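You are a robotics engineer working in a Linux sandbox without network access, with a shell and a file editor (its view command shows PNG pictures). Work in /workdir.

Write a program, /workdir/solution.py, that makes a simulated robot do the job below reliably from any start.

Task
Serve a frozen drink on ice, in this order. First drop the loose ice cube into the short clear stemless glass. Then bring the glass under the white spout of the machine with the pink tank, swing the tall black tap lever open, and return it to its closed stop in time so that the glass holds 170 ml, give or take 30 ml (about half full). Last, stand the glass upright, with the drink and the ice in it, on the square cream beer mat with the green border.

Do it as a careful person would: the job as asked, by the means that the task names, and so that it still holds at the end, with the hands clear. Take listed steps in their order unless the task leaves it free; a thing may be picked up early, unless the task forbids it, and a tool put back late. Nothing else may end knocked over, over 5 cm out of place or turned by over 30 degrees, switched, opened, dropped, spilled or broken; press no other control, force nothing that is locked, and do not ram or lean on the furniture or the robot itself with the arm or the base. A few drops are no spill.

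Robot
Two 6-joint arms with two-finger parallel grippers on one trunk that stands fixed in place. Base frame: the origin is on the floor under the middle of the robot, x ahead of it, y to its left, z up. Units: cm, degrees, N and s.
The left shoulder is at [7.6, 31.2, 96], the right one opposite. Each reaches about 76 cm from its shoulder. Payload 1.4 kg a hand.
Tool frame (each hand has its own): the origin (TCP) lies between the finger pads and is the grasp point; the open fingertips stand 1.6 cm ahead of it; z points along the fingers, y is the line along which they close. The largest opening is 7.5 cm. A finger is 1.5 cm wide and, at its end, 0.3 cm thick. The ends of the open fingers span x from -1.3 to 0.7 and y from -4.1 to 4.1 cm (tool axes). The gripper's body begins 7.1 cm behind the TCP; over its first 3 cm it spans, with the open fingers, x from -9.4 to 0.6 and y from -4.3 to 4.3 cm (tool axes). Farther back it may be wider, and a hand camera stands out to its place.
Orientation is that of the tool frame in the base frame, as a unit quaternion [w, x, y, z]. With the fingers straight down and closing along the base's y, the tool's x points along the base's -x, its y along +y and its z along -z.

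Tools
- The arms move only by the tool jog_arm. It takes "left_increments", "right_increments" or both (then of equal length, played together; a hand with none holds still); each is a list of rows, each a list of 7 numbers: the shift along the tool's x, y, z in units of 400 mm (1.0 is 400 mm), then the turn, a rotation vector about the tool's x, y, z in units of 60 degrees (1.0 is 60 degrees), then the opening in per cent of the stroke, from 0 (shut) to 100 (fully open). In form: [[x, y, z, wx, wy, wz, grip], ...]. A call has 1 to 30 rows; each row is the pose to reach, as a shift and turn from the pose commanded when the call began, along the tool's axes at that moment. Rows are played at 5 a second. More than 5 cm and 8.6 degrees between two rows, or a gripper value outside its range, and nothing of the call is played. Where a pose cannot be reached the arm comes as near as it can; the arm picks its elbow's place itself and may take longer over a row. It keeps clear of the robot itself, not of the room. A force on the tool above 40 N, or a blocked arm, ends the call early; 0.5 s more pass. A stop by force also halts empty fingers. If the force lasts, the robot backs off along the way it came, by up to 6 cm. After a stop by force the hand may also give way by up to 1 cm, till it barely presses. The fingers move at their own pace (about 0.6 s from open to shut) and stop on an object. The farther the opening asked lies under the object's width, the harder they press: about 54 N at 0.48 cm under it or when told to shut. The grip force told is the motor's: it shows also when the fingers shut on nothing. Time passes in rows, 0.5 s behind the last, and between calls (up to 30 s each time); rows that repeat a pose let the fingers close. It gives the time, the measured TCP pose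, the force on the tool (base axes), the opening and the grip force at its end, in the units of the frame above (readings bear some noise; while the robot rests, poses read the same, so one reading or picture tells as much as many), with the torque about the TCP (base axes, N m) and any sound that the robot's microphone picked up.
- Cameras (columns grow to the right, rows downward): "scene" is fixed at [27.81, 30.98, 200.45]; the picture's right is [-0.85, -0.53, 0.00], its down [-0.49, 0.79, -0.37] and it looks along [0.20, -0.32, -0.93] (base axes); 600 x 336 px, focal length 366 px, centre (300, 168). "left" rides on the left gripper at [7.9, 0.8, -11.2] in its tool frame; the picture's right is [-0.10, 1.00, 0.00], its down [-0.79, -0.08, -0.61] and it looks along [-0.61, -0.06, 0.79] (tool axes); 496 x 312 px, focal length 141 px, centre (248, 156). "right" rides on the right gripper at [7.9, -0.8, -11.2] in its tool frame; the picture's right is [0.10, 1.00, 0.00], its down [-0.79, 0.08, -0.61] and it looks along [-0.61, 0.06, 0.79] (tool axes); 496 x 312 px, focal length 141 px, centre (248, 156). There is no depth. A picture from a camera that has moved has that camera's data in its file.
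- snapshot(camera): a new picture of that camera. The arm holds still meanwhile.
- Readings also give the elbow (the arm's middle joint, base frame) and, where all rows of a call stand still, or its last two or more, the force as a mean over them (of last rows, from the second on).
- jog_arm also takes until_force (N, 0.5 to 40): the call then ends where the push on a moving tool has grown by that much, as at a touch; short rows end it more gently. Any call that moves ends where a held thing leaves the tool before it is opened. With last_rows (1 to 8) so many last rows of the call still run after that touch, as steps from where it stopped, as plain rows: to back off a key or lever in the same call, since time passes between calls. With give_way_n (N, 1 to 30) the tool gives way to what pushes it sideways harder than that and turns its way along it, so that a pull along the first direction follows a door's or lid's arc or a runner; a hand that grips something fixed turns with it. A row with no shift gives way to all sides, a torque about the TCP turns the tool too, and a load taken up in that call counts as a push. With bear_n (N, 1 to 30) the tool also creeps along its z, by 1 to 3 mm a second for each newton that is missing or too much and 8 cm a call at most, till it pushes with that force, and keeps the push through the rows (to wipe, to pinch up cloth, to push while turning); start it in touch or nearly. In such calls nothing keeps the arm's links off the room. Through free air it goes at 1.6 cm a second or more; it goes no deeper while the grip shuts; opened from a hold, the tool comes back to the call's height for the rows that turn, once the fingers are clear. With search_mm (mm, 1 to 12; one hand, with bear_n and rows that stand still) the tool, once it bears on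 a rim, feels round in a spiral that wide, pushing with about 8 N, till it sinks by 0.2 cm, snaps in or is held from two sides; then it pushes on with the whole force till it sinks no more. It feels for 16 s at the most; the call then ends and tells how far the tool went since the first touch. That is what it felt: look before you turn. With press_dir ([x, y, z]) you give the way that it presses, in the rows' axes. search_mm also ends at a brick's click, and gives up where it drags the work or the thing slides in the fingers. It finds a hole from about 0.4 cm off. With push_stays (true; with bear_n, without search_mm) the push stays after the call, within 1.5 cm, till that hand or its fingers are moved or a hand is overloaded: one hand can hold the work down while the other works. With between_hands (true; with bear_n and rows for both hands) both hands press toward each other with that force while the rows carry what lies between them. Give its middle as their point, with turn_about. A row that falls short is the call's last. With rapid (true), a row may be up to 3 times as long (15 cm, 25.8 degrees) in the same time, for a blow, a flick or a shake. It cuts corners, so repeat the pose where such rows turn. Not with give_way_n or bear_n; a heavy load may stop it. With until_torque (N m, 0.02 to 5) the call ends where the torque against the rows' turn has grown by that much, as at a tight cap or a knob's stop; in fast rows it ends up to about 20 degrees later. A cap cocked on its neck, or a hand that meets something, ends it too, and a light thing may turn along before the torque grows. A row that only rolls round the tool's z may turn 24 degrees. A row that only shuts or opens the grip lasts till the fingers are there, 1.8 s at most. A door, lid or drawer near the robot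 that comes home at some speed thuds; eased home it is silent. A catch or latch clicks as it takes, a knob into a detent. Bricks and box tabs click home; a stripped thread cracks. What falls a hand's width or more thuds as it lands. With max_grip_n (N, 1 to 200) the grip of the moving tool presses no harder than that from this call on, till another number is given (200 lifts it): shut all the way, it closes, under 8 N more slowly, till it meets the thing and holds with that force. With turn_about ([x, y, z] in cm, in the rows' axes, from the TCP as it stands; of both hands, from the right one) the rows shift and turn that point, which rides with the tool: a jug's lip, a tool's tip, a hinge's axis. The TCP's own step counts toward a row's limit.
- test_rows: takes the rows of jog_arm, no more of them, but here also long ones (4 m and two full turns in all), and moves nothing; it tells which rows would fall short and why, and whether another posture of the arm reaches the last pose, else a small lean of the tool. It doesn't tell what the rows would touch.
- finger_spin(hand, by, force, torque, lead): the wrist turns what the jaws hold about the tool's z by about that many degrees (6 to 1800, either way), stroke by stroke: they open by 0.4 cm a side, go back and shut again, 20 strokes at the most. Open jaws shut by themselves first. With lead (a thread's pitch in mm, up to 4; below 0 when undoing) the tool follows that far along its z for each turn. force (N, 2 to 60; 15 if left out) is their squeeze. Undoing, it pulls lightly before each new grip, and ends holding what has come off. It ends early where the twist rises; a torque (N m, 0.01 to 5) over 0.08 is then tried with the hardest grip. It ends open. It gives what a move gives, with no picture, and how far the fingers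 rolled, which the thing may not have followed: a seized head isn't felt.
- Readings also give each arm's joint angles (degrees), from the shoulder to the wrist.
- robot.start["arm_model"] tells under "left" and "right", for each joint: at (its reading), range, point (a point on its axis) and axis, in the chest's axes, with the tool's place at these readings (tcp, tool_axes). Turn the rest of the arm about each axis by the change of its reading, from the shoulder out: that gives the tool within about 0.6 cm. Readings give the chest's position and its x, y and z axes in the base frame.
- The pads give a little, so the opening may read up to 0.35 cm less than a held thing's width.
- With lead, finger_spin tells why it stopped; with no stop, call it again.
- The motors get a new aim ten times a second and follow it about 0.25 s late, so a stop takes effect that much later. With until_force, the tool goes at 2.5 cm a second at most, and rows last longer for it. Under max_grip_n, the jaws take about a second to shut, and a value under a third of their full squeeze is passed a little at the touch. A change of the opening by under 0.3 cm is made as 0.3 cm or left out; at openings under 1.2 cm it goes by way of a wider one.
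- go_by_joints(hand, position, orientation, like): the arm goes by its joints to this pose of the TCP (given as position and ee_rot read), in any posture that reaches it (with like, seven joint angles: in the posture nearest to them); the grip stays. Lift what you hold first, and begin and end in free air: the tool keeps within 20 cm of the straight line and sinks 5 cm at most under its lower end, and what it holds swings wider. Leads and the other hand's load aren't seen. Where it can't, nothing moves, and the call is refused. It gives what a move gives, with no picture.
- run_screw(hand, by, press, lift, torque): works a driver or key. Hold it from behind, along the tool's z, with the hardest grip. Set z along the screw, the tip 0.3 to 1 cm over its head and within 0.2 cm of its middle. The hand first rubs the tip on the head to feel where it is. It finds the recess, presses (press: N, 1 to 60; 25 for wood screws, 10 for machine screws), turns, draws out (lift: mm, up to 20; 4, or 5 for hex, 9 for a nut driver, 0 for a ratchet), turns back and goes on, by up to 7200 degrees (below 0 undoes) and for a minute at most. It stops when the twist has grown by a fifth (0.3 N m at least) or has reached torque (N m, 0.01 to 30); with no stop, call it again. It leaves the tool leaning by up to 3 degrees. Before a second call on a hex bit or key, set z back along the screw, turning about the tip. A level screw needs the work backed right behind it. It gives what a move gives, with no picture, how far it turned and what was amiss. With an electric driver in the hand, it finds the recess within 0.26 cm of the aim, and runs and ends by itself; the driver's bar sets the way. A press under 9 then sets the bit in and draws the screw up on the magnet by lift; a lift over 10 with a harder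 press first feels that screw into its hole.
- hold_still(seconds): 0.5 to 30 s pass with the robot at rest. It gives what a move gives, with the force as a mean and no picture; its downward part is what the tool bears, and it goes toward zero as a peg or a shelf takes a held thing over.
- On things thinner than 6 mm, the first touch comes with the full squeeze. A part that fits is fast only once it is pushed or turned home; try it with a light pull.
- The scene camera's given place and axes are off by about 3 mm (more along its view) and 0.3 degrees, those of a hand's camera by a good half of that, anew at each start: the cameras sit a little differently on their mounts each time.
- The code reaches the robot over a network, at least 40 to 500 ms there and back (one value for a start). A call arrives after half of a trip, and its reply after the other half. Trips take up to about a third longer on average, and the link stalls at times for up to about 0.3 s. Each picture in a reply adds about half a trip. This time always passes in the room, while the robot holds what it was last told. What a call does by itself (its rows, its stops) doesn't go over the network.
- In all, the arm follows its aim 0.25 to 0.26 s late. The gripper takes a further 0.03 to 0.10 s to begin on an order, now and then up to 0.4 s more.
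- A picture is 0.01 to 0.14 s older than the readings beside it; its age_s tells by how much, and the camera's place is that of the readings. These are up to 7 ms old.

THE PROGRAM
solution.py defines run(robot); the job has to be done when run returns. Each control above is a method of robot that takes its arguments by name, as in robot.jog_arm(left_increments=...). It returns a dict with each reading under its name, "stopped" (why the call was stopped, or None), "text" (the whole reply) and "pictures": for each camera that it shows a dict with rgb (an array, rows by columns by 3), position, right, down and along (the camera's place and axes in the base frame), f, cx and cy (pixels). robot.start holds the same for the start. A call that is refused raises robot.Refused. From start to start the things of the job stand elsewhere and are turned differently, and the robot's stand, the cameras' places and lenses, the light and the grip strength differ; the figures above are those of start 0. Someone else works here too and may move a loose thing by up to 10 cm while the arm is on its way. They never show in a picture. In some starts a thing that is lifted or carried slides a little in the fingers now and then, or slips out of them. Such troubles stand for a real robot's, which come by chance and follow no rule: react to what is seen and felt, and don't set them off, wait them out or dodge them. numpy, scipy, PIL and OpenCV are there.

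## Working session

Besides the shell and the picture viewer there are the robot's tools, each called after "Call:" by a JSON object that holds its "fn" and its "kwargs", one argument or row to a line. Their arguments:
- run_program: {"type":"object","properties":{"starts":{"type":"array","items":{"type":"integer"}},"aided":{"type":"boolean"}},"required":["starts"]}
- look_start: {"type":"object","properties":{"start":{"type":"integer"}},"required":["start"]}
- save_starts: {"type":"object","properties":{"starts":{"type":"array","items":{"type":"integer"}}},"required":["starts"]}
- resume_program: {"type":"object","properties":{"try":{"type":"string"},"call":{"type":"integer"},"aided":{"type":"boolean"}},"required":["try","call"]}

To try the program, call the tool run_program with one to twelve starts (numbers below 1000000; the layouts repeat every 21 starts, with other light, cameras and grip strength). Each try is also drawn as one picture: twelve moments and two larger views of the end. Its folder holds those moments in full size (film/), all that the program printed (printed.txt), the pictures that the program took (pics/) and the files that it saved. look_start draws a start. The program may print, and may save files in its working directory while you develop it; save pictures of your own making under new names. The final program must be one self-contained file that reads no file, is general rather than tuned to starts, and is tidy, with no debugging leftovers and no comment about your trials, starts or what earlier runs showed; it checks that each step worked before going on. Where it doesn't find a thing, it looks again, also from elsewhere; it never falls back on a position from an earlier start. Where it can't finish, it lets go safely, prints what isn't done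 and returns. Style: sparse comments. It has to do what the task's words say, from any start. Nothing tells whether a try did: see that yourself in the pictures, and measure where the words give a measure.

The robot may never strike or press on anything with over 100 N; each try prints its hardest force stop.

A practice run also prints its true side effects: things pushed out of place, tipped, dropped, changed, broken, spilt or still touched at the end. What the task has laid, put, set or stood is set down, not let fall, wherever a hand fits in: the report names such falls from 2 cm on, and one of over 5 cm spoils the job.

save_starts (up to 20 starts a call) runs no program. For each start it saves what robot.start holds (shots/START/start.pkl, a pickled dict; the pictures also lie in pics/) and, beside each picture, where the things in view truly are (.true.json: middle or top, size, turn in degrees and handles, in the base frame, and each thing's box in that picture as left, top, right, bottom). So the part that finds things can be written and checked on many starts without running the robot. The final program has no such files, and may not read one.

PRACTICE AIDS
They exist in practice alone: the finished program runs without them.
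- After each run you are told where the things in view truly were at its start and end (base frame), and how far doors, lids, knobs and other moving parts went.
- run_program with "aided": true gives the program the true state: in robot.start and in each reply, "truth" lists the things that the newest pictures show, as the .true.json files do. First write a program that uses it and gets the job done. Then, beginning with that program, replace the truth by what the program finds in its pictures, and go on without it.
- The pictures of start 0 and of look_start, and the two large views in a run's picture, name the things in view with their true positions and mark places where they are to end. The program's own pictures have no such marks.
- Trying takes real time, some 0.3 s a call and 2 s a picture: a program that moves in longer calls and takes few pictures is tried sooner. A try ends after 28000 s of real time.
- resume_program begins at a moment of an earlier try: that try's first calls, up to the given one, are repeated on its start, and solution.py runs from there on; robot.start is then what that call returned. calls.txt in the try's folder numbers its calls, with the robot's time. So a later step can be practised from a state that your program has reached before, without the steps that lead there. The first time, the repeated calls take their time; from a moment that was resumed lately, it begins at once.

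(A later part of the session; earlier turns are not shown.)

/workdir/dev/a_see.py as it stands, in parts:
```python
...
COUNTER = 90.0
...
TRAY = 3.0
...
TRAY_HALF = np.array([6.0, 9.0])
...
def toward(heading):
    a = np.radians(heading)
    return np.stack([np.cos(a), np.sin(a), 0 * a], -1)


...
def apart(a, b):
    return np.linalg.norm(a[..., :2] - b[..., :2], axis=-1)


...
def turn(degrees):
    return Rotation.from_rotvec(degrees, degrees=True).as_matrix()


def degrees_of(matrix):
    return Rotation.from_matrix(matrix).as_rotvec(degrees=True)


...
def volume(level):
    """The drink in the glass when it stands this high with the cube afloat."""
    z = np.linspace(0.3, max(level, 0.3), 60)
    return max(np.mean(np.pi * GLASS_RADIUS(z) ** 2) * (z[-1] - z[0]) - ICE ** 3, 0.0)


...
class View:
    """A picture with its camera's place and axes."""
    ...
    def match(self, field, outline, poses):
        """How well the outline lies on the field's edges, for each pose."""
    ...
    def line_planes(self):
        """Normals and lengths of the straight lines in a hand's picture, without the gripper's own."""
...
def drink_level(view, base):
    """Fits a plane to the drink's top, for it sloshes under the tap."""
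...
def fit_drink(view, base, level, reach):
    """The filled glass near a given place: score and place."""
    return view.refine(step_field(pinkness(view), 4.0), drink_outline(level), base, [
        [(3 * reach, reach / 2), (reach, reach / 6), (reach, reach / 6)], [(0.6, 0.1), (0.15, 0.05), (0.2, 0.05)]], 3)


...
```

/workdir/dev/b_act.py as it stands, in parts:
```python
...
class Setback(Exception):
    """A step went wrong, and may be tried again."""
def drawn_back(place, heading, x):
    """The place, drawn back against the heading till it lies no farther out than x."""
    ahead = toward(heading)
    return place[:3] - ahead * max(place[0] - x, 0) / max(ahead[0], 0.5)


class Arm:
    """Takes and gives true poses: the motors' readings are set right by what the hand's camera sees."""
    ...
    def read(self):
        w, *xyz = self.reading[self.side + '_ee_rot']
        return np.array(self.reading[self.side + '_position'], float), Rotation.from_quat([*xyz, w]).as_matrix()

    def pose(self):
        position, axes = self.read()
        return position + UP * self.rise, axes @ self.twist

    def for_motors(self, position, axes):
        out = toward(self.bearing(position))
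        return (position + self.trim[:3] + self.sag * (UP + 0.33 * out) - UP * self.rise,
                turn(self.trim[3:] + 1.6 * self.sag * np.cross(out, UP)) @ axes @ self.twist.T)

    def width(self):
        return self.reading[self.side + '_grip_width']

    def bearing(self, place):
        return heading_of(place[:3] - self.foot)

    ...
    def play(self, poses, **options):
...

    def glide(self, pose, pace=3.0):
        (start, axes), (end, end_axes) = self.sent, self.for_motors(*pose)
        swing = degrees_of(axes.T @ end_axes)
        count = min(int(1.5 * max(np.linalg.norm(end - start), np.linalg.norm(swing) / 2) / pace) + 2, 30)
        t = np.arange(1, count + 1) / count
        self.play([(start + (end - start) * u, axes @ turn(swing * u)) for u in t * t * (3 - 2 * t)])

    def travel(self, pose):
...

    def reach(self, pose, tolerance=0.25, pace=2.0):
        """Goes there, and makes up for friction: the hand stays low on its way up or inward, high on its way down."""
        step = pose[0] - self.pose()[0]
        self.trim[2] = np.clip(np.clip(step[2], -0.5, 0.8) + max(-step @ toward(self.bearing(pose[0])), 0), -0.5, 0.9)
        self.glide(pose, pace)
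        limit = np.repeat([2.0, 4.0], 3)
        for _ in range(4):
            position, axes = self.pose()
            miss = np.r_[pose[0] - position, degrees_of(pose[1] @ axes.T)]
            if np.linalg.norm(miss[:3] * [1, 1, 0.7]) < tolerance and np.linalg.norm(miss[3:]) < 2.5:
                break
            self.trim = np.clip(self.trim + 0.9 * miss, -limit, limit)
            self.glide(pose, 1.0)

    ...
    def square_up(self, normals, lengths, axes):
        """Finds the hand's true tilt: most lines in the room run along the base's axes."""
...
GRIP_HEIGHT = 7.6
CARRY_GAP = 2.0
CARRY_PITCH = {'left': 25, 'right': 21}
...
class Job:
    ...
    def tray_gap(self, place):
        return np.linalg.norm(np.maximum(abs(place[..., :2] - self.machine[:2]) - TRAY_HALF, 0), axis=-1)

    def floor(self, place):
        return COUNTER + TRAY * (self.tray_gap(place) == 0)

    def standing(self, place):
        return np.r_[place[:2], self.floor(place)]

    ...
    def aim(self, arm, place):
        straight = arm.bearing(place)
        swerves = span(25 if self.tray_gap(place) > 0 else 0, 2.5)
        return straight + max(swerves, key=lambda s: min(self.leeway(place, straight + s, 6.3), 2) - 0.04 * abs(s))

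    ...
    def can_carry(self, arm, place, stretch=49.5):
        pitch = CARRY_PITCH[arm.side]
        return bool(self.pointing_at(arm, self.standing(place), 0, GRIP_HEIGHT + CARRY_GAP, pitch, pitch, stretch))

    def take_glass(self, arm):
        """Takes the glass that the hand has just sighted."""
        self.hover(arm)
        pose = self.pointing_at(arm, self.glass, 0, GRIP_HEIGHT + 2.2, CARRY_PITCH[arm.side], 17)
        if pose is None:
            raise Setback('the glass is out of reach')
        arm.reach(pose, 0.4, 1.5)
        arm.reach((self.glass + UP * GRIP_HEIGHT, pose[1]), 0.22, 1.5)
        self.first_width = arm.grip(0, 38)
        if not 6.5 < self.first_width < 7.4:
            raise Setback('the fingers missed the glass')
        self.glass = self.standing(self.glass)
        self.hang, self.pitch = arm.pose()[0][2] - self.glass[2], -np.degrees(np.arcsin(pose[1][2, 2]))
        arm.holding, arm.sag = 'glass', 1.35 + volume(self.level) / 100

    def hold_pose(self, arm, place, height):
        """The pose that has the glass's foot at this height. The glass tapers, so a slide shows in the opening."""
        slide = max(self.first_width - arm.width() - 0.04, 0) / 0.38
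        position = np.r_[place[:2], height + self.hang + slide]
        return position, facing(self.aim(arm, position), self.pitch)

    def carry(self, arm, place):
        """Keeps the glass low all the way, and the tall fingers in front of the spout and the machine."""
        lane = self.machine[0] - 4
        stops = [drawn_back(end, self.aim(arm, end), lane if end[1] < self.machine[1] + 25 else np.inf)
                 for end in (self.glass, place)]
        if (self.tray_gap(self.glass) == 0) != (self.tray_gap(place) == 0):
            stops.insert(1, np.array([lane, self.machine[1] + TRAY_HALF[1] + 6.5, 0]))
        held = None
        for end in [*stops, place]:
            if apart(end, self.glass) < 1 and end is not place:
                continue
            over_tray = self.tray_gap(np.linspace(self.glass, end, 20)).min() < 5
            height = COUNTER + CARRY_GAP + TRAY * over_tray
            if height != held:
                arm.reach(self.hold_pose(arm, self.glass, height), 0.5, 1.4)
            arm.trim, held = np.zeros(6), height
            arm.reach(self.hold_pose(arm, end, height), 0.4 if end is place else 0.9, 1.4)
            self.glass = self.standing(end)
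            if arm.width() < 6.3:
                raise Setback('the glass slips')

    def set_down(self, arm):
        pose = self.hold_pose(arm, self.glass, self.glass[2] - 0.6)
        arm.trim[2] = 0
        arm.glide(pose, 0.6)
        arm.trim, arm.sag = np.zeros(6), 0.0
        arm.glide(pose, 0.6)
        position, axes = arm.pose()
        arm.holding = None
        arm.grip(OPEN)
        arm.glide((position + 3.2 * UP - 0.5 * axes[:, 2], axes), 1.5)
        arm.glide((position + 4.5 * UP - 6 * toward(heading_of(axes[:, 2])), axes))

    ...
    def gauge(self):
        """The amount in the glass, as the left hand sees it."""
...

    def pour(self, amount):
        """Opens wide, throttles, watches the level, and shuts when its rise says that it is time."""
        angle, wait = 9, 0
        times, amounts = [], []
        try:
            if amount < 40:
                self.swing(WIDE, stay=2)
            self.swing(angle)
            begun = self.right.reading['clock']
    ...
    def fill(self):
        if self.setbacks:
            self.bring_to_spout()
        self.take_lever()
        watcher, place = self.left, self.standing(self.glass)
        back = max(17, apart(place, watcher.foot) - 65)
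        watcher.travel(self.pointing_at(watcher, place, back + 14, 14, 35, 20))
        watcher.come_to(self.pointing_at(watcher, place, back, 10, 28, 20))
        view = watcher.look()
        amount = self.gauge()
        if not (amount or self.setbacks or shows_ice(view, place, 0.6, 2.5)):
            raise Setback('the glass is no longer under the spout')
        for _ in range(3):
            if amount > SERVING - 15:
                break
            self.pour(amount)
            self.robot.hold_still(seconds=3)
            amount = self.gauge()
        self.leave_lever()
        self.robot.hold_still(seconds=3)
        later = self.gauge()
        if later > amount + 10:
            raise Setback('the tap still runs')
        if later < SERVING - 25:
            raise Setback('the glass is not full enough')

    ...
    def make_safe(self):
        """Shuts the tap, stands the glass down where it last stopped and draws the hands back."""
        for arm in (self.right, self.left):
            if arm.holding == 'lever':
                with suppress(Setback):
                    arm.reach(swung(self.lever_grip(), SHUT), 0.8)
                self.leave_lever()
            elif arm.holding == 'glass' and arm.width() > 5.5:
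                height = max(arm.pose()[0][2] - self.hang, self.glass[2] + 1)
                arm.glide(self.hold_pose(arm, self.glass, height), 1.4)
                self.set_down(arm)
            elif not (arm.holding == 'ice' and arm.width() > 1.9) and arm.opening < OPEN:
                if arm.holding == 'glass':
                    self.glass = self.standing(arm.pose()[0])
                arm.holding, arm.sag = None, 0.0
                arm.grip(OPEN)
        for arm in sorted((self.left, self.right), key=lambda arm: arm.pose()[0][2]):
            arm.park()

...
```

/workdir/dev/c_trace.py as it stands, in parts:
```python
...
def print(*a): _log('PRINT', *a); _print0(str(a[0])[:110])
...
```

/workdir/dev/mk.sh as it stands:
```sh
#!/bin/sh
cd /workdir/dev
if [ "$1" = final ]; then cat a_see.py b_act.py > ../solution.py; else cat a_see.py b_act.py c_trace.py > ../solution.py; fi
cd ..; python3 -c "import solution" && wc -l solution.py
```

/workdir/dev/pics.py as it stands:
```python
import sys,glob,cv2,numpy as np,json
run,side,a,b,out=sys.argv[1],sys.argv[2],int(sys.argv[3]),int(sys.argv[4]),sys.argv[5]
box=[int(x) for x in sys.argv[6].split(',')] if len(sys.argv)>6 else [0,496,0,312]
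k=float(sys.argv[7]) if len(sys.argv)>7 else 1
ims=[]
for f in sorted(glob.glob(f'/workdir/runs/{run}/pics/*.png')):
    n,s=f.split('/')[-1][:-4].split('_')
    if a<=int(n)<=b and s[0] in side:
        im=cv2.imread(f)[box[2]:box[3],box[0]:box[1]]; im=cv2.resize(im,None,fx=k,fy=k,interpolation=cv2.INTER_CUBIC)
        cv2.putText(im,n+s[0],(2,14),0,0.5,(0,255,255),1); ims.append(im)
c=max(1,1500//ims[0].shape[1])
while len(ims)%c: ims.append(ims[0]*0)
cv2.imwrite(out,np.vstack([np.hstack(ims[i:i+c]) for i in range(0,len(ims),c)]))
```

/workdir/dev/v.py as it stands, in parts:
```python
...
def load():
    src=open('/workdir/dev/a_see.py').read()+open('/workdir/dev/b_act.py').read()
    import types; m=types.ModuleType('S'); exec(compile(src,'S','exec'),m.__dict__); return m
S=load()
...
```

View /workdir/out/a.png

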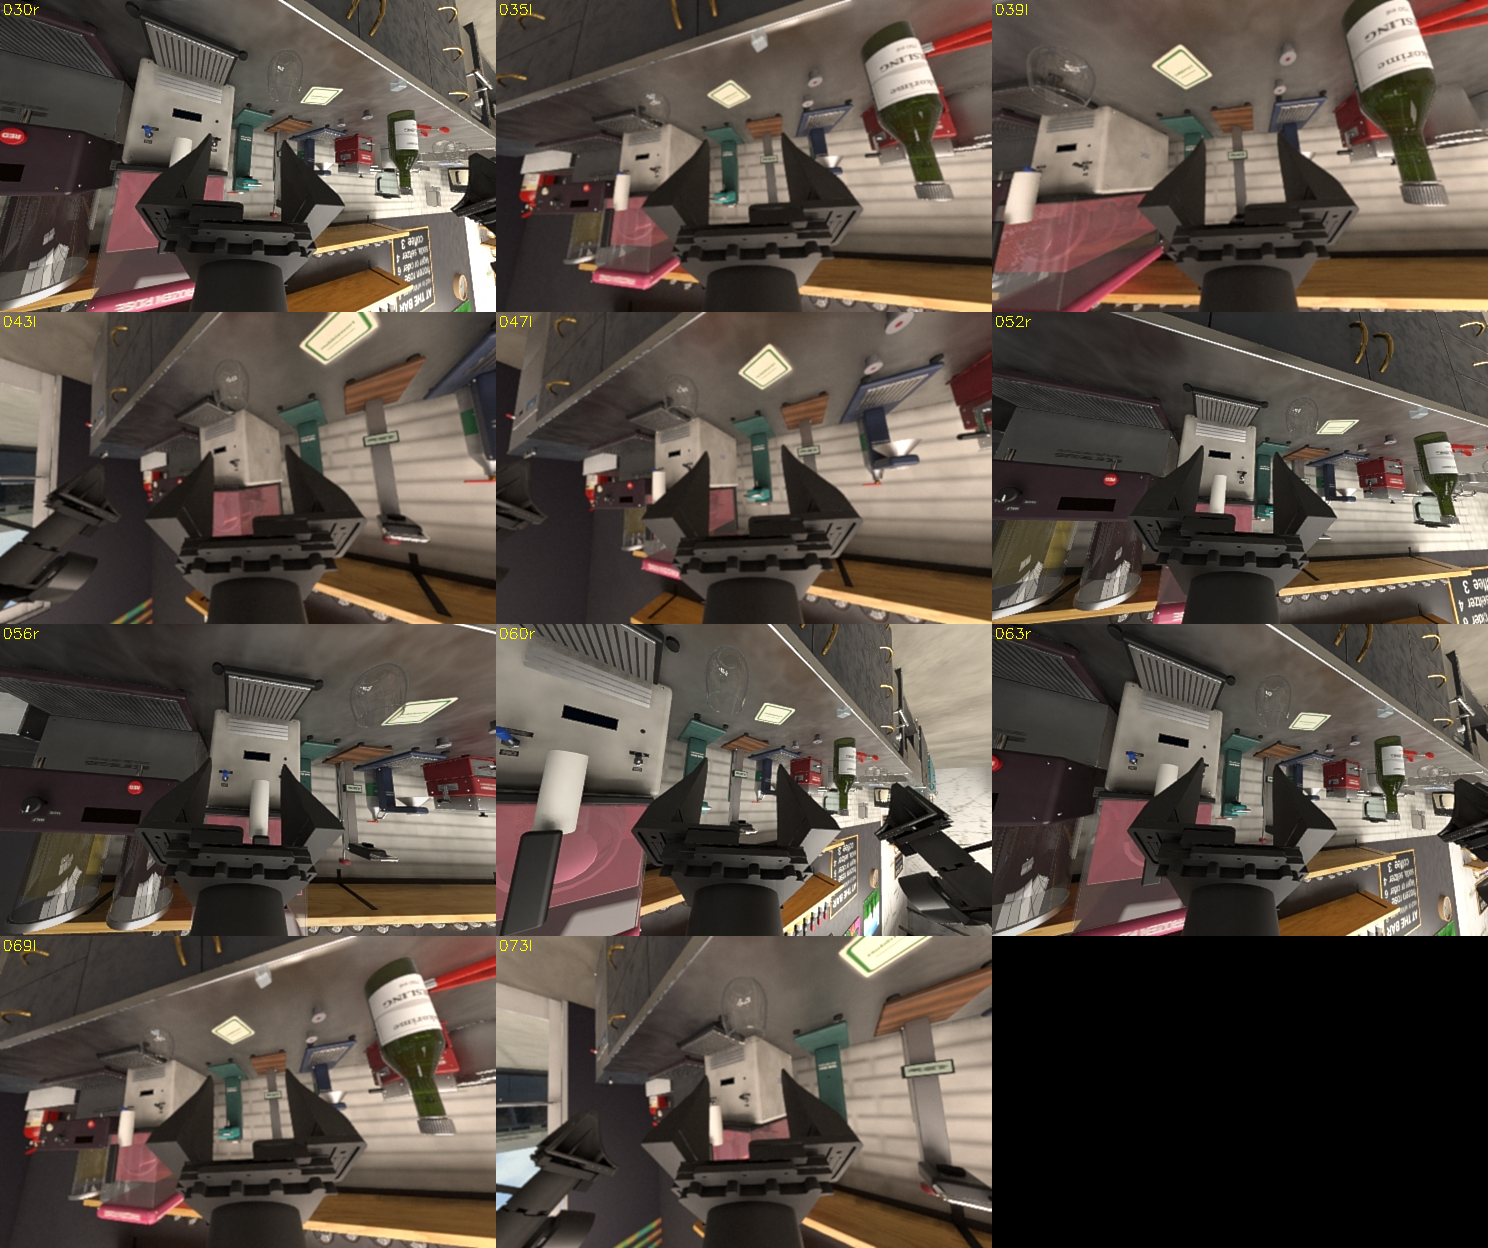

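```bash
cd /workdir && python3 dev/pics.py 023_start106 l 196 265 out/a.png 190,310,20,130 2 && python3 dev/pics.py 023_start109 l 119 137 out/b.png 190,310,20,130 2 && python3 -c "
import cv2,numpy as np
cv2.imwrite('out/a.png',np.vstack([cv2.imread('out/a.png'),cv2.imread('out/b.png')]))"; sed -n 165,225p runs/023_start106/calls.txt | awk '{printf "%s:%s:%s ",$1,$2,substr($4,1,4)}'; echo; sed -n 100,122p runs/023_start109/calls.txt | awk '{printf "%s:%s:%s ",$1,$2,substr($4,1,4)}'
```

```text
165:289.0:hold 166:289.1:snap 167:290.3:hold 168:290.4:snap 169:291.7:hold 170:291.8:snap 171:293.0:hold 172:293.1:snap 173:294.4:hold 174:294.5:snap 175:295.7:hold 176:295.8:snap 177:297.1:hold 178:297.2:snap 179:298.4:hold 180:298.5:snap 181:299.8:hold 182:299.9:snap 183:301.1:hold 184:301.2:snap 185:302.5:hold 186:302.6:snap 187:303.8:hold 188:303.9:snap 189:306.1:jog_ 190:309.7:hold 191:309.8:snap 192:311.1:jog_ 193:312.2:hold 194:312.3:snap 195:313.6:hold 196:313.7:snap 197:315.4:jog_ 198:319.0:hold 199:319.1:snap 200:321.1:jog_ 201:323.3:jog_ 202:326.9:hold 203:327.0:snap 204:333.5:jog_ 205:337.1:jog_ 206:339.3:jog_ 207:340.4:hold 208:340.5:snap 209:342.5:jog_ 210:344.3:jog_ 211:345.4:hold 212:345.6:snap 213:348.2:jog_ 214:350.4:jog_ 215:351.4:jog_ 216:356.0:jog_ 217:361.2:jog_ 218:363.6:jog_ 219:364.7:hold 220:364.8:snap 221:365.2:snap 222:366.3:jog_ 223:367.4:hold 224:367.5:snap 225:368.8:hold 
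100:183.5:snap 101:184.9:hold 102:185.2:snap 103:186.7:hold 104:186.9:snap 105:188.4:hold 106:188.7:snap 107:190.8:jog_ 108:194.6:hold 109:194.9:snap 110:197.0:jog_ 111:199.4:jog_ 112:203.2:hold 113:203.5:snap 114:207.4:jog_ 115:211.2:jog_ 116:212.5:hold 117:212.7:snap 118:214.8:jog_ 119:216.0:hold 120:216.3:snap 121:219.6:jog_ 122:222.5:jog_ 
```

View /workdir/out/a.png

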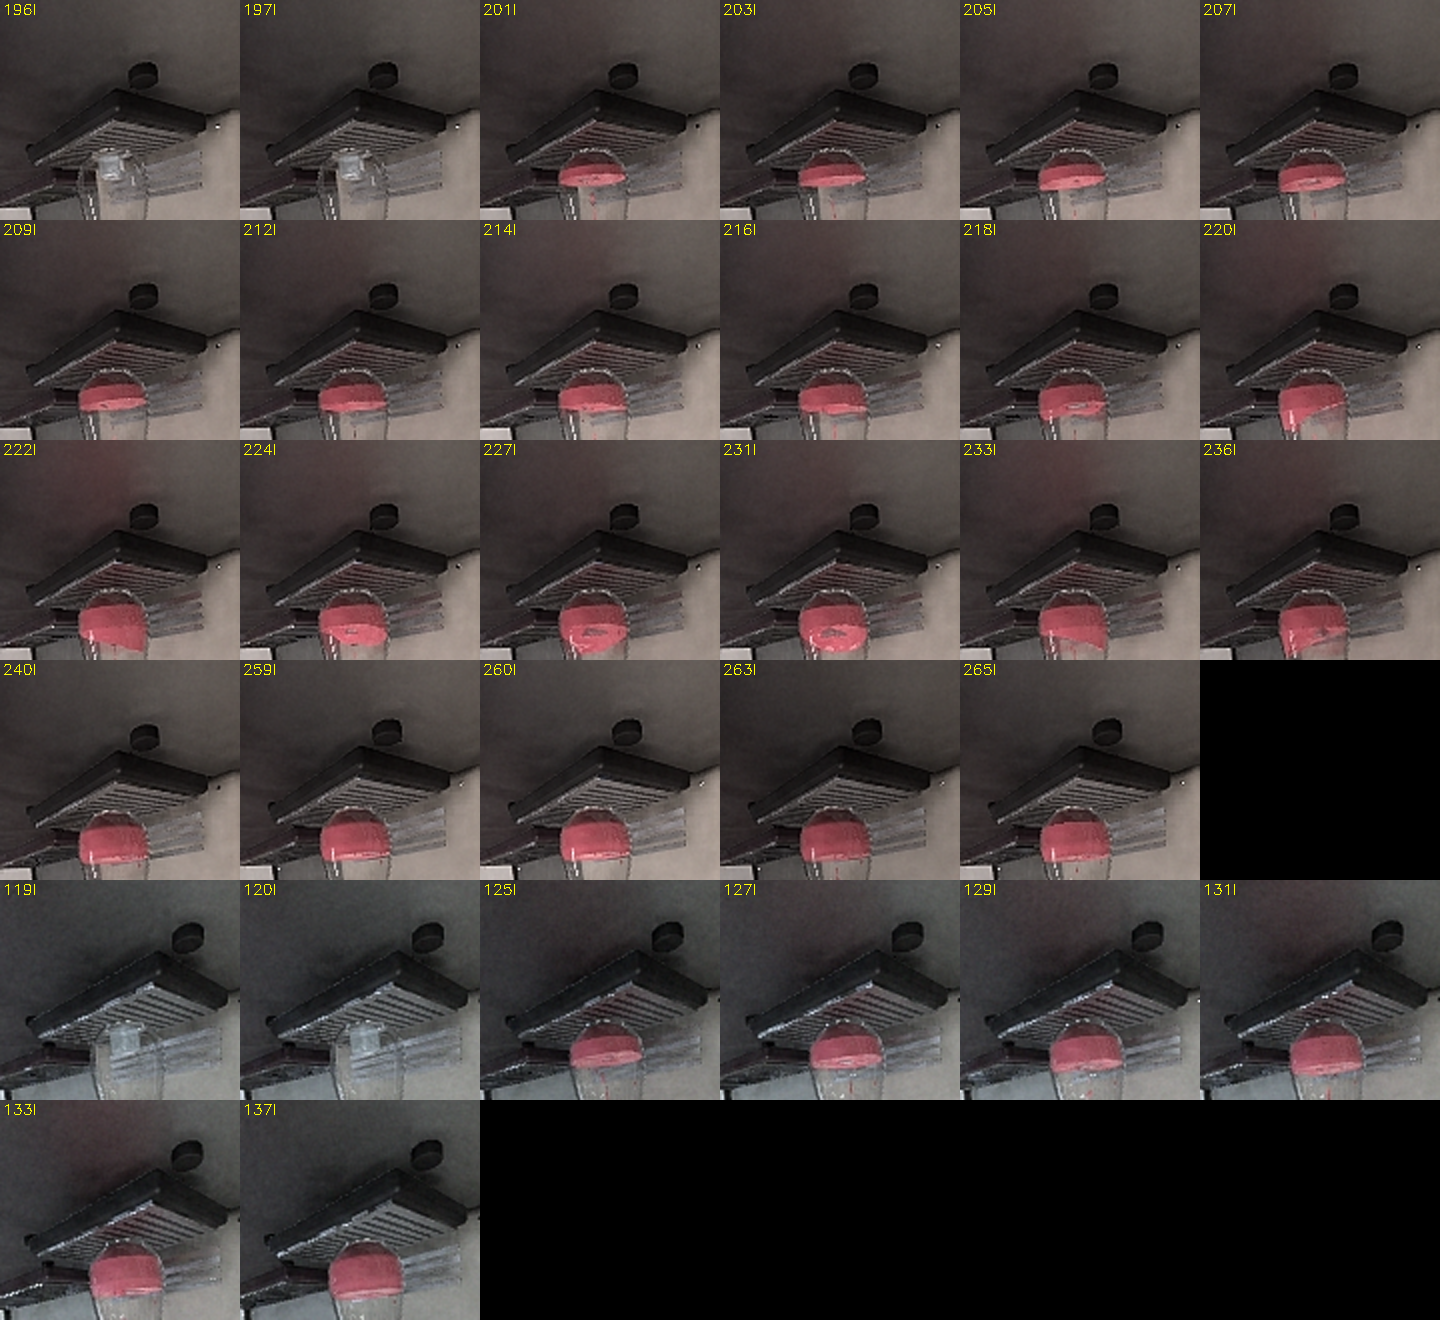

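```bash
cd /workdir && cat > dev/drop.py <<'E'
import numpy as np
from scipy.spatial.transform import Rotation
def show(r):
    t = r.get('truth'); s = ''
    if t:
        for x in (t['things'] if isinstance(t, dict) else t):
            if x['name'] in ('juice glass',): s = f"{x['centre']} {x.get('tilt')}"
    print(r.get('clock'), r['right_position'], 'w', r['right_grip_width'], s, (r.get('stopped') or '')[:40])
def run(robot):
    r = robot.start
    for d, n in (([-3.5, 0, 0], 6), ([0, DY, 0], 16)):
        w, *xyz = r['right_ee_rot']; R = Rotation.from_quat([*xyz, w]).as_matrix()
        r = robot.jog_arm(right_increments=[[*(np.array(d) * k / n @ R / 40), 0, 0, 0, 0] for k in range(1, n + 1)])
        show(r)
        if r['stopped']: return
    show(robot.jog_arm(right_increments=[[0] * 6 + [100]] * 3))
    show(robot.hold_still(seconds=2))
E
(echo "DY=15.5"; cat dev/drop.py) > solution.py
```

```text
(no output)
```

Call:
{"fn": "resume_program", "kwargs": {
  "try": "023_start107",
  "call": 146,
  "aided": true
}}

```text
start 107: the program ran to its end; ended at 253 s after 4 calls; force stops 0; side effects: juice glass tipped; spilled 169 ml or g; juice glass was dropped, not set down; something was spilt; picture: runs/032_start107/film.png
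truly, at the start (base frame, cm): ice cube middle [50.9, 15.0, 91.2], turned 158.0 degrees; juice glass middle [49.6, -3.6, 94.6], turned -113.0 degrees; beer mat middle [60.9, 14.2, 90.1], turned 58.0 degrees; wine valve stopper middle [48.4, 33.0, 91.5], turned 90.0 degrees; wine valve stopper middle [58.4, 33.0, 91.5], turned 90.0 degrees; finished riesling bottle middle [55.0, 45.0, 105.1], turned -90.0 degrees; lid middle [55.0, 45.0, 119.5], turned -90.0 degrees; tongs middle [55.5, 65.3, 91.5], turned 100.0 degrees; mixer cabinet left door middle [48.9, 28.7, 47.0], turned to 0.0 degrees (shut 0.0, open 100.0); frozen drink tap middle [59.2, -29.0, 126.5], turned to -0.0 degrees (shut 0.0, open 35.0)
truly, at the end (base frame, cm): juice glass middle [62.0, -15.0, 93.7], turned -97.0 degrees; beer mat middle [60.9, 14.2, 90.1], turned 58.0 degrees; frozen drink machine stir switch middle [66.3, -21.5, 109.4], turned to -20.0 degrees (shut -20.0, open 20.0); wine valve stopper middle [48.4, 33.0, 91.5], turned 90.0 degrees; lid middle [55.0, 45.0, 119.5], turned -90.0 degrees; finished riesling bottle middle [55.0, 45.0, 105.1], turned -90.0 degrees; frozen drink machine chill switch middle [66.3, -36.5, 109.4], turned to -20.0 degrees (shut -20.0, open 20.0); soda carbonator head middle [75.8, -3.0, 120.9], slid to 0.12 (shut 0.0, open 4.0); frozen drink tap middle [59.2, -29.0, 126.5], turned to -0.0 degrees (shut 0.0, open 35.0); soda carbonator middle [80.2, -3.0, 108.0], turned -90.0 degrees; wine valve stopper middle [58.4, 33.0, 91.5], turned 90.0 degrees; frozen drink machine middle [77.0, -29.0, 117.3], turned -90.0 degrees; soda carbonator gas button middle [83.6, -3.0, 126.2], slid to -0.0 (shut 0.0, open 0.3); glass froster frost button middle [74.4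, 41.0, 115.2], slid to -0.0 (shut 0.0, open 0.3); soda carbonator gas valve middle [89.9, -4.3, 127.0], turned to 0.0 degrees (shut 0.0, open 90.0); tongs middle [55.5, 65.3, 91.5], turned 100.0 degrees
truly, parts that move: mixer cabinet left door turns from 0 (shut) to 100 (open) degrees: 0 at the start, 0 to 0 on the way, 0 at the end; frozen drink tap turns from 0 (shut) to 35 (open) degrees: -0 at the start, -0 to -0 on the way, -0 at the end; frozen drink machine stir switch turns from -20 (shut) to 20 (open) degrees: -20 at the start, -20 to -20 on the way, -20 at the end; wine dispenser red wine button slides from 0 (shut) to 3 (open) mm: -0 at the start, -0 to -0 on the way, -0 at the end; soda carbonator head slides from 0 (shut) to 40 (open) mm: 1.2 at the start, 1.2 to 1.2 on the way, 1.2 at the end; glass froster frost button slides from 0 (shut) to 3 (open) mm: -0 at the start, -0 to -0 on the way, -0 at the end; soda carbonator gas button slides from 0 (shut) to 3 (open) mm: -0 at the start, -0 to -0 on the way, -0 at the end; soda carbonator gas valve turns from 0 (shut) to 90 (open) degrees: 0 at the start, 0 to 0 on the way, 0 at the end
245.1 [57.58, -29.32, 103.05] w 7.06 [58.2, -29.3, 99.2] 0 
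249.0 [57.43, -14.08, 103.86] w 7.06 [58.2, -14.5, 100.1] 4 
250.5 [58.08, -13.86, 105.39] w 7.5 [62.0, -15.0, 93.7] 99 
253.2 [58.09, -13.85, 105.44] w 7.5 [62.0, -15.0, 93.7] 99
```

```bash
cd /workdir && cat > dev/gaps.py <<'E'
import re,glob,sys
for r in sorted(sum([glob.glob(f'/workdir/runs/{a}*/trace.txt') for a in sys.argv[1:]],[])):
    print(r.split('/')[-2]); g=None; cur=None; ty=None
    for l in open(r):
        m=re.search(r'TRUE glass \[(.*?)\] (\S+)',l)
        if m: g=[float(x) for x in m.group(1).split(',')]; tilt=m.group(2)
        m=re.search(r'TRUE tap \[(.*?)\]',l)
        if m and ty is None: ty=float(m.group(1).split(',')[1]); tx=float(m.group(1).split(',')[0])+2.8
        m=re.match(r'#(\d+) t(\d+) (\w) .* w ([\d.]+) F .*\] (\S*)',l)
        if not m: continue
        n,t,s,w,who=m.groups()
        if who.startswith('grip<take_glass'): cur=[]; t0=int(t); side=s
        if cur is not None and s==side:
            if who.startswith('grip<set_down') or who.startswith('grip<make_safe'):
                print('  ',side,int(t)-t0,'s',' '.join(cur)); cur=None; continue
            cur.append('%.0f,%.0f:%.1f/%s'%(g[0]-tx,g[1]-ty,g[2]-94.6,tilt))
E
python3 dev/gaps.py 021_start1 022 024
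```

```text
021_start13
   r 19 s -13,17:0.0/0 -13,17:1.7/2 -4,16:2.5/1 -4,16:5.0/2 -4,0:5.1/3 -0,0:5.2/1 -0,0:3.3/1 -0,0:3.0/1
   r 23 s -0,0:3.0/0 -0,0:5.2/1 -3,0:4.6/2 -3,15:4.8/0 -3,15:1.7/0 -8,24:0.9/1 -9,24:0.6/2 -8,24:1.9/1 -8,24:0.1/3 -9,24:0.0/1
   l 15 s -8,24:0.0/0 -9,25:1.8/2 -3,36:1.5/1 -3,36:1.7/1 -3,36:0.2/1 -3,36:0.2/0
021_start15
   r 13 s -7,19:0.0/0 -7,19:0.0/0 -4,16:0.4/1 -4,16:1.7/0 -4,16:0.1/1 -4,16:0.1/2
   r 15 s -4,16:0.0/0 -4,16:4.4/2 -4,0:5.1/1 -0,0:5.2/0 -0,0:3.3/0 -0,0:3.0/0
   r 24 s -0,0:3.0/0 -0,0:4.5/1 -3,0:4.6/2 -3,16:4.9/1 -3,16:1.9/0 -8,25:1.2/2 -8,25:1.2/2 -9,25:1.5/1 -9,25:0.1/2 -9,25:0.1/1
   l 16 s -8,26:0.0/0 -9,26:2.0/2 -2,40:0.8/1 -2,40:1.4/2 -2,40:0.2/0 -2,40:0.2/0
021_start18
   r 14 s 2,23:0.0/0 2,23:2.6/1 -4,21:2.1/2 -9,27:2.0/1 -9,27:1.8/1 -9,27:0.5/1 -9,27:0.0/0
   r 19 s -9,27:0.0/0 -9,27:1.4/2 -4,15:1.9/1 -4,15:4.3/1 -4,-0:5.2/1 -0,-0:5.0/1 -0,-0:3.1/0 -0,-0:3.0/1
   r 25 s -0,-0:3.0/0 -0,-0:4.8/2 -3,-0:4.7/3 -3,15:4.9/1 -3,15:1.8/1 -8,26:0.9/2 -9,26:0.9/3 -9,26:2.3/1 -9,26:1.7/1 -9,26:0.1/2 -9,26:0.0/1
   l 13 s -9,26:0.0/0 -9,26:1.7/2 -2,37:2.1/2 -2,37:1.9/2 -2,37:0.2/1 -2,37:0.2/0
021_start19
   r 19 s -4,21:0.0/0 -4,21:1.1/2 -4,21:2.2/1 -4,16:1.9/0 -4,16:4.4/0 -4,0:5.3/0 -1,1:4.6/0 -0,1:5.0/1 0,1:3.1/2 0,1:3.0/1
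   r 22 s 0,1:3.0/0 -0,1:4.7/2 0,1:4.4/1 -3,0:4.8/0 -3,16:4.5/1 -3,16:1.6/1 -8,19:1.6/0 -9,19:1.2/0 -9,19:0.1/2 -8,20:0.0/1
   l 18 s -8,20:0.0/0 -9,20:1.2/3 -8,20:2.5/0 -8,20:1.7/1 -0,38:2.3/1 -0,38:2.3/1 -0,38:1.9/1 0,39:0.2/1 0,38:0.2/1
022_start0
   r 11 s -8,19:0.0/0 -8,19:0.0/0 -8,19:1.0/1 -8,19:0.0/1 -8,19:0.0/1
   r 20 s -8,20:0.0/0 -8,19:1.7/2 -4,16:2.3/1 -4,16:4.6/2 -4,-0:5.3/1 -1,0:4.7/1 -0,0:5.0/1 0,0:3.1/1 0,0:3.0/1
   r 25 s 0,0:3.0/0 0,0:4.3/1 -3,-0:5.4/1 -3,15:4.1/1 -3,16:1.6/0 -9,24:0.7/2 -9,24:1.0/2 -8,24:2.2/1 -8,24:0.1/2 -8,24:0.1/2
   l 16 s -8,25:0.0/0 -9,25:1.0/2 -8,25:1.7/1 -1,39:1.6/1 -1,39:1.8/1 -1,39:0.3/4 -0,39:0.3/3
022_start12
   r 20 s -5,25:0.0/0 -5,25:1.3/2 -4,16:2.1/1 -4,16:4.7/1 -4,0:5.6/1 -1,0:4.7/1 -0,0:5.2/1 0,0:3.4/1 0,0:3.1/2
   r 24 s 0,1:3.0/0 0,1:4.7/3 -4,0:5.1/3 -4,15:4.5/2 -4,16:1.9/1 -9,24:0.8/2 -9,24:0.9/3 -9,24:1.9/2 -9,24:0.0/1 -9,24:0.0/1
   l 16 s -9,24:0.0/0 -9,24:1.4/2 -9,24:2.1/1 -3,39:1.5/0 -3,39:1.6/1 -3,39:0.2/1 -3,39:0.2/0
022_start22
   r 16 s 7,22:0.0/0 7,22:1.6/2 -4,19:2.6/3 -10,28:1.4/3 -10,28:1.8/3 -10,28:0.2/1 -10,28:0.0/1
   r 19 s -10,29:0.0/0 -10,28:1.7/2 -4,16:2.2/2 -4,16:4.7/3 -4,1:4.9/2 -0,0:5.4/1 -0,0:3.1/1 -0,0:3.0/1
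   r 24 s -0,0:3.0/0 -0,0:5.0/2 -3,1:5.0/2 -3,15:4.5/1 -3,15:2.0/1 -1,38:1.5/1 -1,38:1.6/1 -1,38:0.2/0 -1,38:0.2/1
022_start26
   r 15 s 3,20:0.0/0 3,20:1.7/2 -4,17:2.3/1 -9,24:1.8/1 -9,24:1.8/1 -9,24:0.2/1 -9,24:0.0/0
   r 22 s -9,24:0.0/0 -9,24:1.6/2 -4,16:2.6/1 -4,16:4.6/3 -4,-0:5.6/2 -1,0:4.5/3 -0,0:5.1/1 0,0:3.4/1 0,0:3.0/1
   r 24 s 0,0:3.0/0 0,0:4.7/2 -3,-0:5.0/2 -4,15:4.5/1 -4,15:1.9/1 -9,24:0.9/2 -9,24:0.9/2 -9,24:2.0/0 -9,24:0.1/2 -9,24:0.1/2
   l 20 s -9,24:0.0/0 -9,25:1.3/2 -8,24:2.1/1 -5,46:1.4/1 -5,46:1.6/1 -5,46:2.0/1 -4,46:0.3/2 -4,46:0.2/1
022_start36
   r 19 s -7,19:0.0/0 -7,19:1.4/2 -4,16:2.8/1 -4,16:4.7/3 -4,0:4.6/3 -0,0:5.6/1 -0,-0:5.4/1 -0,-0:3.2/1 -0,-0:3.0/1
   r 22 s -0,-0:3.0/0 0,-0:5.2/1 -3,-0:4.8/2 -3,16:4.6/1 -3,16:1.7/1 -8,24:1.9/1 -8,24:1.3/1 -8,24:0.0/1 -8,24:0.0/1
   l 20 s -8,24:0.0/0 -8,24:2.5/1 -8,24:1.3/1 -3,37:1.1/1 -3,37:1.0/2 -3,37:2.5/1 -3,38:1.8/1 -3,38:0.3/2 -3,38:0.2/1
024_start106
   r 15 s 7,22:0.0/0 7,22:2.2/2 -4,19:2.3/2 -9,28:1.5/1 -9,28:1.7/2 -9,28:0.2/0 -9,28:0.0/0
   r 19 s -9,29:0.0/0 -10,28:1.7/2 -4,16:2.2/1 -4,16:4.6/2 -4,1:4.8/1 -1,0:5.4/0 -1,0:3.0/1 -0,0:3.0/0
   r 23 s -0,0:3.0/0 -0,0:4.6/2 -3,1:4.9/3 -4,15:4.6/2 -3,15:1.8/1 -1,37:1.5/1 -2,38:1.5/1 -1,38:0.2/0 -1,38:0.2/0
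024_start107
   r 20 s -12,25:0.0/0 -13,25:1.9/3 -4,15:2.1/1 -4,15:4.7/2 -4,-0:5.2/2 -1,-0:4.9/1 -0,-0:3.3/0 -1,-0:3.0/0
   r 23 s -0,-0:3.0/0 -0,-1:4.5/2 -3,-0:5.0/2 -3,15:4.6/1 -3,15:1.9/1 -9,29:1.7/1 -9,29:1.7/1 -8,29:0.0/1 -8,29:0.0/1
   l 14 s -8,29:0.0/1 -8,29:1.2/3 -1,42:2.9/2 -1,43:2.4/2 -1,43:0.2/2 -1,43:0.2/1
024_start109
   r 22 s -7,35:0.0/0 -7,35:2.5/1 -4,16:2.3/2 -4,16:4.8/2 -4,-0:5.7/2 -1,0:5.0/1 -0,0:3.6/1 -1,0:3.0/1
   r 21 s -1,0:3.0/0 -1,1:4.2/1 -3,0:4.8/1 -3,15:4.6/0 -3,15:1.6/0 -8,19:2.0/1 -9,19:1.2/1 -9,19:0.0/1 -8,19:0.0/1
   l 19 s -8,19:0.0/1 -8,19:1.1/4 -8,19:2.1/3 7,37:1.9/3 8,37:2.1/3 8,37:0.3/3 8,37:0.3/3
```

```bash
cd /workdir && cat > solution.py <<'E'
import numpy as np
from scipy.spatial.transform import Rotation
def glass(r):
    t = r.get('truth')
    for x in (t['things'] if isinstance(t, dict) else t):
        if x['name'] == 'juice glass': return np.array(x['centre']), x.get('tilt')
def run(robot):
    r = robot.start
    def mv(d, g, n=6, **k):
        nonlocal r
        w, *xyz = r['right_ee_rot']; R = Rotation.from_quat([*xyz, w]).as_matrix()
        r = robot.jog_arm(right_increments=[[*(np.array(d) * k / n @ R / 40), 0, 0, 0, g] for k in range(1, n + 1)], **k)
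    rel = np.array(r['right_position']) - glass(r)[0]
    mv([-1.5, 0, 0], 0)
    for h in (1.8, 2.2, 2.6, 2.9, 3.2, 3.5, 3.8, 4.2, 4.6):
        for _ in range(3):
            miss = 97.6 + h - glass(r)[0][2]
            if abs(miss) < 0.15: break
            mv([0, 0, miss], 0)
        a = glass(r)
        mv([0, 0, 0], 100, 3)
        r = robot.hold_still(seconds=2)
        b = glass(r)
        print('gap %.1f tilt %s -> moved %s tilt %s' % (a[0][2] - 97.6, a[1], (b[0] - a[0]).round(1)[:2], b[1]))
        if b[1] > 20: return
        for _ in range(3):
            mv(b[0] + rel - r['right_position'], 100)
        mv([0, 0, 0], 0, 4, max_grip_n=38)
        mv([0.9, 0, 4], 0)
E
```

```text
(no output)
```

Call:
{"fn": "resume_program", "kwargs": {
  "try": "023_start107",
  "call": 146,
  "aided": true
}}

```text
start 107: the program ran to its end; ended at 286 s after 22 calls; force stops 0; side effects: juice glass tipped; spilled 169 ml or g; juice glass was dropped, not set down; something was spilt; picture: runs/033_start107/film.png
truly, at the start (base frame, cm): ice cube middle [50.9, 15.0, 91.2], turned 158.0 degrees; juice glass middle [49.6, -3.6, 94.6], turned -113.0 degrees; beer mat middle [60.9, 14.2, 90.1], turned 58.0 degrees; wine valve stopper middle [48.4, 33.0, 91.5], turned 90.0 degrees; wine valve stopper middle [58.4, 33.0, 91.5], turned 90.0 degrees; finished riesling bottle middle [55.0, 45.0, 105.1], turned -90.0 degrees; lid middle [55.0, 45.0, 119.5], turned -90.0 degrees; tongs middle [55.5, 65.3, 91.5], turned 100.0 degrees; mixer cabinet left door middle [48.9, 28.7, 47.0], turned to 0.0 degrees (shut 0.0, open 100.0); frozen drink tap middle [59.2, -29.0, 126.5], turned to -0.0 degrees (shut 0.0, open 35.0)
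truly, at the end (base frame, cm): juice glass middle [49.4, -34.1, 93.7], turned 44.0 degrees; beer mat middle [60.9, 14.2, 90.1], turned 58.0 degrees; frozen drink machine stir switch middle [66.3, -21.5, 109.4], turned to -20.0 degrees (shut -20.0, open 20.0); frozen drink tap middle [59.2, -29.0, 126.5], turned to -0.0 degrees (shut 0.0, open 35.0); wine valve stopper middle [48.4, 33.0, 91.5], turned 90.0 degrees; lid middle [55.0, 45.0, 119.5], turned -90.0 degrees; finished riesling bottle middle [55.0, 45.0, 105.1], turned -90.0 degrees; frozen drink machine middle [77.0, -29.0, 117.3], turned -90.0 degrees; wine dispenser red wine button middle [67.3, -55.5, 113.8], slid to -0.0 (shut 0.0, open 0.3); wine valve stopper middle [58.4, 33.0, 91.5], turned 90.0 degrees; soda carbonator head middle [75.8, -3.0, 120.9], slid to 0.12 (shut 0.0, open 4.0); soda carbonator middle [80.2, -3.0, 108.0], turned -90.0 degrees; glass froster frost button middle [74.4, 41.0, 115.2], slid to -0.0 (shut 0.0, open 0.3); tongs middle [55.5, 65.3, 91.5], turned 100.0 degrees; soda carbonator gas button middle [83.6, -3.0, 126.2], slid to -0.0 (shut 0.0, open 0.3)
truly, parts that move: mixer cabinet left door turns from 0 (shut) to 100 (open) degrees: 0 at the start, 0 to 0 on the way, 0 at the end; frozen drink tap turns from 0 (shut) to 35 (open) degrees: -0 at the start, -0 to -0 on the way, -0 at the end; frozen drink machine stir switch turns from -20 (shut) to 20 (open) degrees: -20 at the start, -20 to -20 on the way, -20 at the end; wine dispenser red wine button slides from 0 (shut) to 3 (open) mm: -0 at the start, -0 to -0 on the way, -0 at the end; soda carbonator head slides from 0 (shut) to 40 (open) mm: 1.2 at the start, 1.2 to 1.2 on the way, 1.2 at the end; glass froster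 frost button slides from 0 (shut) to 3 (open) mm: -0 at the start, -0 to -0 on the way, -0 at the end; soda carbonator gas button slides from 0 (shut) to 3 (open) mm: -0 at the start, -0 to -0 on the way, -0 at the end; soda carbonator gas valve turns from 0 (shut) to 90 (open) degrees: 0 at the start, 0 to 0 on the way, 0 at the end
gap 1.8 tilt 0 -> moved [-0.1 -0.1] tilt 0
gap 2.3 tilt 5 -> moved [-0.6 -0.1] tilt 0
gap 2.5 tilt 6 -> moved [-8.7 -4.6] tilt 99
```

```bash
cd /workdir/dev && cat > off.py <<'E'
import json,glob,sys
from v import *
def load_pic(run,n,side):
    f=f'/workdir/runs/{run}/pics/{n:03d}_{side}'
    d=json.load(open(f+'.json')); d['rgb']=cv2.imread(f+'.png')[...,::-1]; return d
class R: start={'left_ee_rot':[0,0,1,0],'right_ee_rot':[0,0,1,0],'left_position':[30,30,90],'right_position':[30,-30,90]}
def fixed(run,side,upto,pics):
    arm=S.Arm(R,side)
    for f in sorted(glob.glob(f'/workdir/runs/{run}/pics/*_{side}.png')):
        n=int(f.split('/')[-1][:3])
        if 0<n<=upto:
            v=S.View(load_pic(run,n,side)); ax=v.axes.T.copy(); nn,l=v.line_planes(); arm.square_up(nn@ax,l,ax)
    for n in pics:
        v=S.View(load_pic(run,n,side)); ax=v.axes.T; e=ax@arm.twist@ax.T
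        tcp=v.eye+13.6*(0.8*v.axes[2]+0.0*v.axes[1]); v.eye=tcp+e@(v.eye-tcp); v.axes=v.axes@e.T
        yield n,v
if __name__=='__main__':
  for run,upto,pics,g in (('023_start106',196,[201,203,205,207,209,212,214,216,218,220,222,224,227,231,233,236,240,259,260,263,265],[61.6,-34,93.]),('023_start109',119,[125,127,129,131,133,137],[61.6,-19,93.])):
    glass=np.array(g); lev=0
    for n,v in fixed(run,'left',upto,pics):
        level=max(lev,3); gl=glass
        for reach in (1.2,0.3):
            sc,gl=S.fit_drink(v,gl,level,reach); level=S.drink_level(v,gl)
        if sc>=0.5: glass,lev=gl,level
        print(n,'%.2f'%sc,gl,'%.2f %.0f'%(level,S.volume(level)))
E
python3 off.py
```

```text
201 0.76 [ 60.66 -33.23  94.79] 2.78 63
203 0.76 [ 60.68 -33.34  94.78] 2.80 64
205 0.76 [ 60.63 -33.19  94.8 ] 3.04 74
207 0.75 [ 60.71 -33.37  94.72] 3.34 87
209 0.76 [ 61.   -33.65  94.67] 3.36 88
212 0.76 [ 61.06 -33.72  94.6 ] 3.66 101
214 0.77 [ 61.3  -34.02  94.5 ] 3.80 107
216 0.76 [ 61.29 -34.02  94.45] 4.05 119
218 0.76 [ 61.3  -34.02  94.5 ] 4.58 142
220 0.76 [ 61.33 -34.06  94.44] 4.55 141
222 0.77 [ 61.41 -34.24  94.36] 5.68 190
224 0.77 [ 61.29 -34.09  94.49] 4.33 131
227 0.78 [ 61.24 -33.95  94.56] 4.86 154
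231 0.78 [ 61.24 -33.95  94.56] 4.78 151
233 0.77 [ 61.2  -33.98  94.51] 5.18 169
236 0.77 [ 61.3  -34.02  94.5 ] 5.33 176
240 0.78 [ 60.48 -33.    94.84] 4.57 142
259 0.78 [ 60.4  -33.07  94.89] 4.65 145
260 0.79 [ 60.37 -33.03  94.9 ] 4.56 141
263 0.76 [ 60.4  -33.07  94.89] 4.72 148
265 0.78 [ 60.52 -33.21  94.76] 4.94 158
125 0.76 [ 61.93 -17.79  92.84] 3.57 97
127 0.77 [ 61.93 -17.79  92.84] 3.55 96
129 0.77 [ 62.26 -18.02  92.77] 4.47 137
131 0.77 [ 62.33 -18.07  92.71] 4.45 136
133 0.78 [ 62.39 -18.13  92.64] 4.89 156
137 0.77 [ 61.95 -17.68  92.8 ] 5.04 163
```

```bash
cd /workdir && python3 - <<'E'
b=open('dev/b_act.py').read()
def rep(s,o,n):
    assert s.count(o)==1,(o,s.count(o)); return s.replace(o,n)
b=rep(b,'''    def glide(self, pose, pace=3.0):
        (start, axes), (end, end_axes) = self.sent, self.for_motors(*pose)
        swing = degrees_of(axes.T @ end_axes)
        count = min(int(1.5 * max(np.linalg.norm(end - start), np.linalg.norm(swing) / 2) / pace) + 2, 30)
        t = np.arange(1, count + 1) / count
        self.play([(start + (end - start) * u, axes @ turn(swing * u)) for u in t * t * (3 - 2 * t)])
''','''    def glide(self, pose, pace=3.0, corners=()):
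        (start, axes), (end, end_axes) = self.sent, self.for_motors(*pose)
        swing, points = degrees_of(axes.T @ end_axes), np.array([start, *corners, end])
        way = np.r_[0, np.linalg.norm(np.diff(points, axis=0), axis=1).cumsum()]
        count = min(int(1.5 * max(way[-1], np.linalg.norm(swing) / 2) / pace) + 2, 30)
        t = np.arange(1, count + 1) / count
        self.play([(np.array([np.interp(u * way[-1], way, c) for c in points.T]), axes @ turn(swing * u))
                   for u in t * t * (3 - 2 * t)])
''')
b=rep(b,'''    def reach(self, pose, tolerance=0.25, pace=2.0):
        """Goes there, and makes up for friction: the hand stays low on its way up or inward, high on its way down."""
        step = pose[0] - self.pose()[0]
        self.trim[2] = np.clip(np.clip(step[2], -0.5, 0.8) + max(-step @ toward(self.bearing(pose[0])), 0), -0.5, 0.9)
        self.glide(pose, pace)
''','''    def reach(self, pose, tolerance=0.25, pace=2.0, via=()):
        """Goes there, and makes up for friction: the hand stays low on its way up or inward, high on its way down."""
        corners = [self.for_motors(*corner)[0] for corner in via]
        step = pose[0] - (via[-1] if via else self.pose())[0]
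        self.trim[2] = np.clip(np.clip(step[2], -0.5, 0.8) + max(-step @ toward(self.bearing(pose[0])), 0), -0.5, 0.9)
        self.glide(pose, pace, corners)
''')
b=rep(b,"CARRY_GAP = 2.0","CARRY_GAP = 1.6")
b=rep(b,"GRIP_HEIGHT + CARRY_GAP, pitch, pitch, stretch))","GRIP_HEIGHT + 2, pitch, pitch, stretch))")
o=b[b.index("    def carry(self, arm, place):"):b.index("    def set_down(self, arm):")]
b=rep(b,o,'''    def convey(self, arm, end, tolerance):
        """One leg. A glass that falls far tips, so it stays low and passes the tray's edge without a halt."""
        line = np.linspace(self.glass, end, 40)
        over = self.tray_gap(line) < 4
        low = COUNTER + CARRY_GAP
        via = [self.hold_pose(arm, brink, low + TRAY + 0.7) for brink in line[:-1][over[:-1] != over[1:]]]
        arm.trim = np.zeros(6)
        arm.reach(self.hold_pose(arm, end, low + TRAY * over[-1]), tolerance, 2.0 if via else 1.5, via)
        self.glass = self.standing(end)

    def carry(self, arm, place):
        """Keeps the tall fingers in front of the spout and the machine."""
        lane = self.machine[0] - 4
        stops = [drawn_back(end, self.aim(arm, end), lane if end[1] < self.machine[1] + 25 else np.inf)
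                 for end in (self.glass, place)]
        if (self.tray_gap(self.glass) == 0) != (self.tray_gap(place) == 0):
            stops.insert(1, np.array([lane, self.machine[1] + TRAY_HALF[1] + 6.5, 0]))
        self.convey(arm, self.glass, 0.5)
        for end in [*stops, place]:
            if apart(end, self.glass) > 1 or end is place:
                self.convey(arm, end, 0.4 if end is place else 0.9)
            if arm.width() < 6.3:
                raise Setback('the glass slips')

''')
b=rep(b,'''                height = max(arm.pose()[0][2] - self.hang, self.glass[2] + 1)
                arm.glide(self.hold_pose(arm, self.glass, height), 1.4)
                self.set_down(arm)
''','''                last_stop, self.glass = self.glass, self.standing(arm.pose()[0])
                if np.ptp(self.floor(self.glass + 3.5 * toward(np.arange(0, 360, 45)))):
                    self.convey(arm, last_stop, 0.9)
                self.set_down(arm)
''')
b=rep(b,'''        """Shuts the tap, stands the glass down where it last stopped and draws the hands back."""''','''        """Shuts the tap, stands the glass down clear of the tray's edge and draws the hands back."""''')
b=rep(b,'''    def pour(self, amount):''','''    def gauge_at_rest(self):
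        """The amount, once the drink has stopped sloshing."""
        amounts = []
        while len(amounts) < 3 or (np.ptp(amounts[-3:]) > 6 and len(amounts) < 12):
            self.robot.hold_still(seconds=1.5)
            amounts.append(self.gauge())
        return np.median(amounts[-3:])

    def pour(self, amount):''')
b=rep(b,'''            self.robot.hold_still(seconds=3)
            amount = self.gauge()
''','''            amount = self.gauge_at_rest()
''')
b=rep(b,'''        self.robot.hold_still(seconds=3)
        later = self.gauge()
''','''        later = self.gauge_at_rest()
''')
open('dev/b_act.py','w').write(b)
E
sh dev/mk.sh; awk 'length>120{print FILENAME": "FNR}' dev/b_act.py
```

```text
1247 solution.py
```

```bash
cd /workdir && sed -i 's/CARRY_GAP = 1.6/CARRY_GAP = 1.5/; s#1.35 + volume(self.level) / 100#1.15 + volume(self.level) / 75#' dev/b_act.py && grep -n "CARRY_GAP =\|/ 75" dev/b_act.py && sh dev/mk.sh
```

```text
207:CARRY_GAP = 1.5
425:        arm.holding, arm.sag = 'glass', 1.15 + volume(self.level) / 75
1247 solution.py
```

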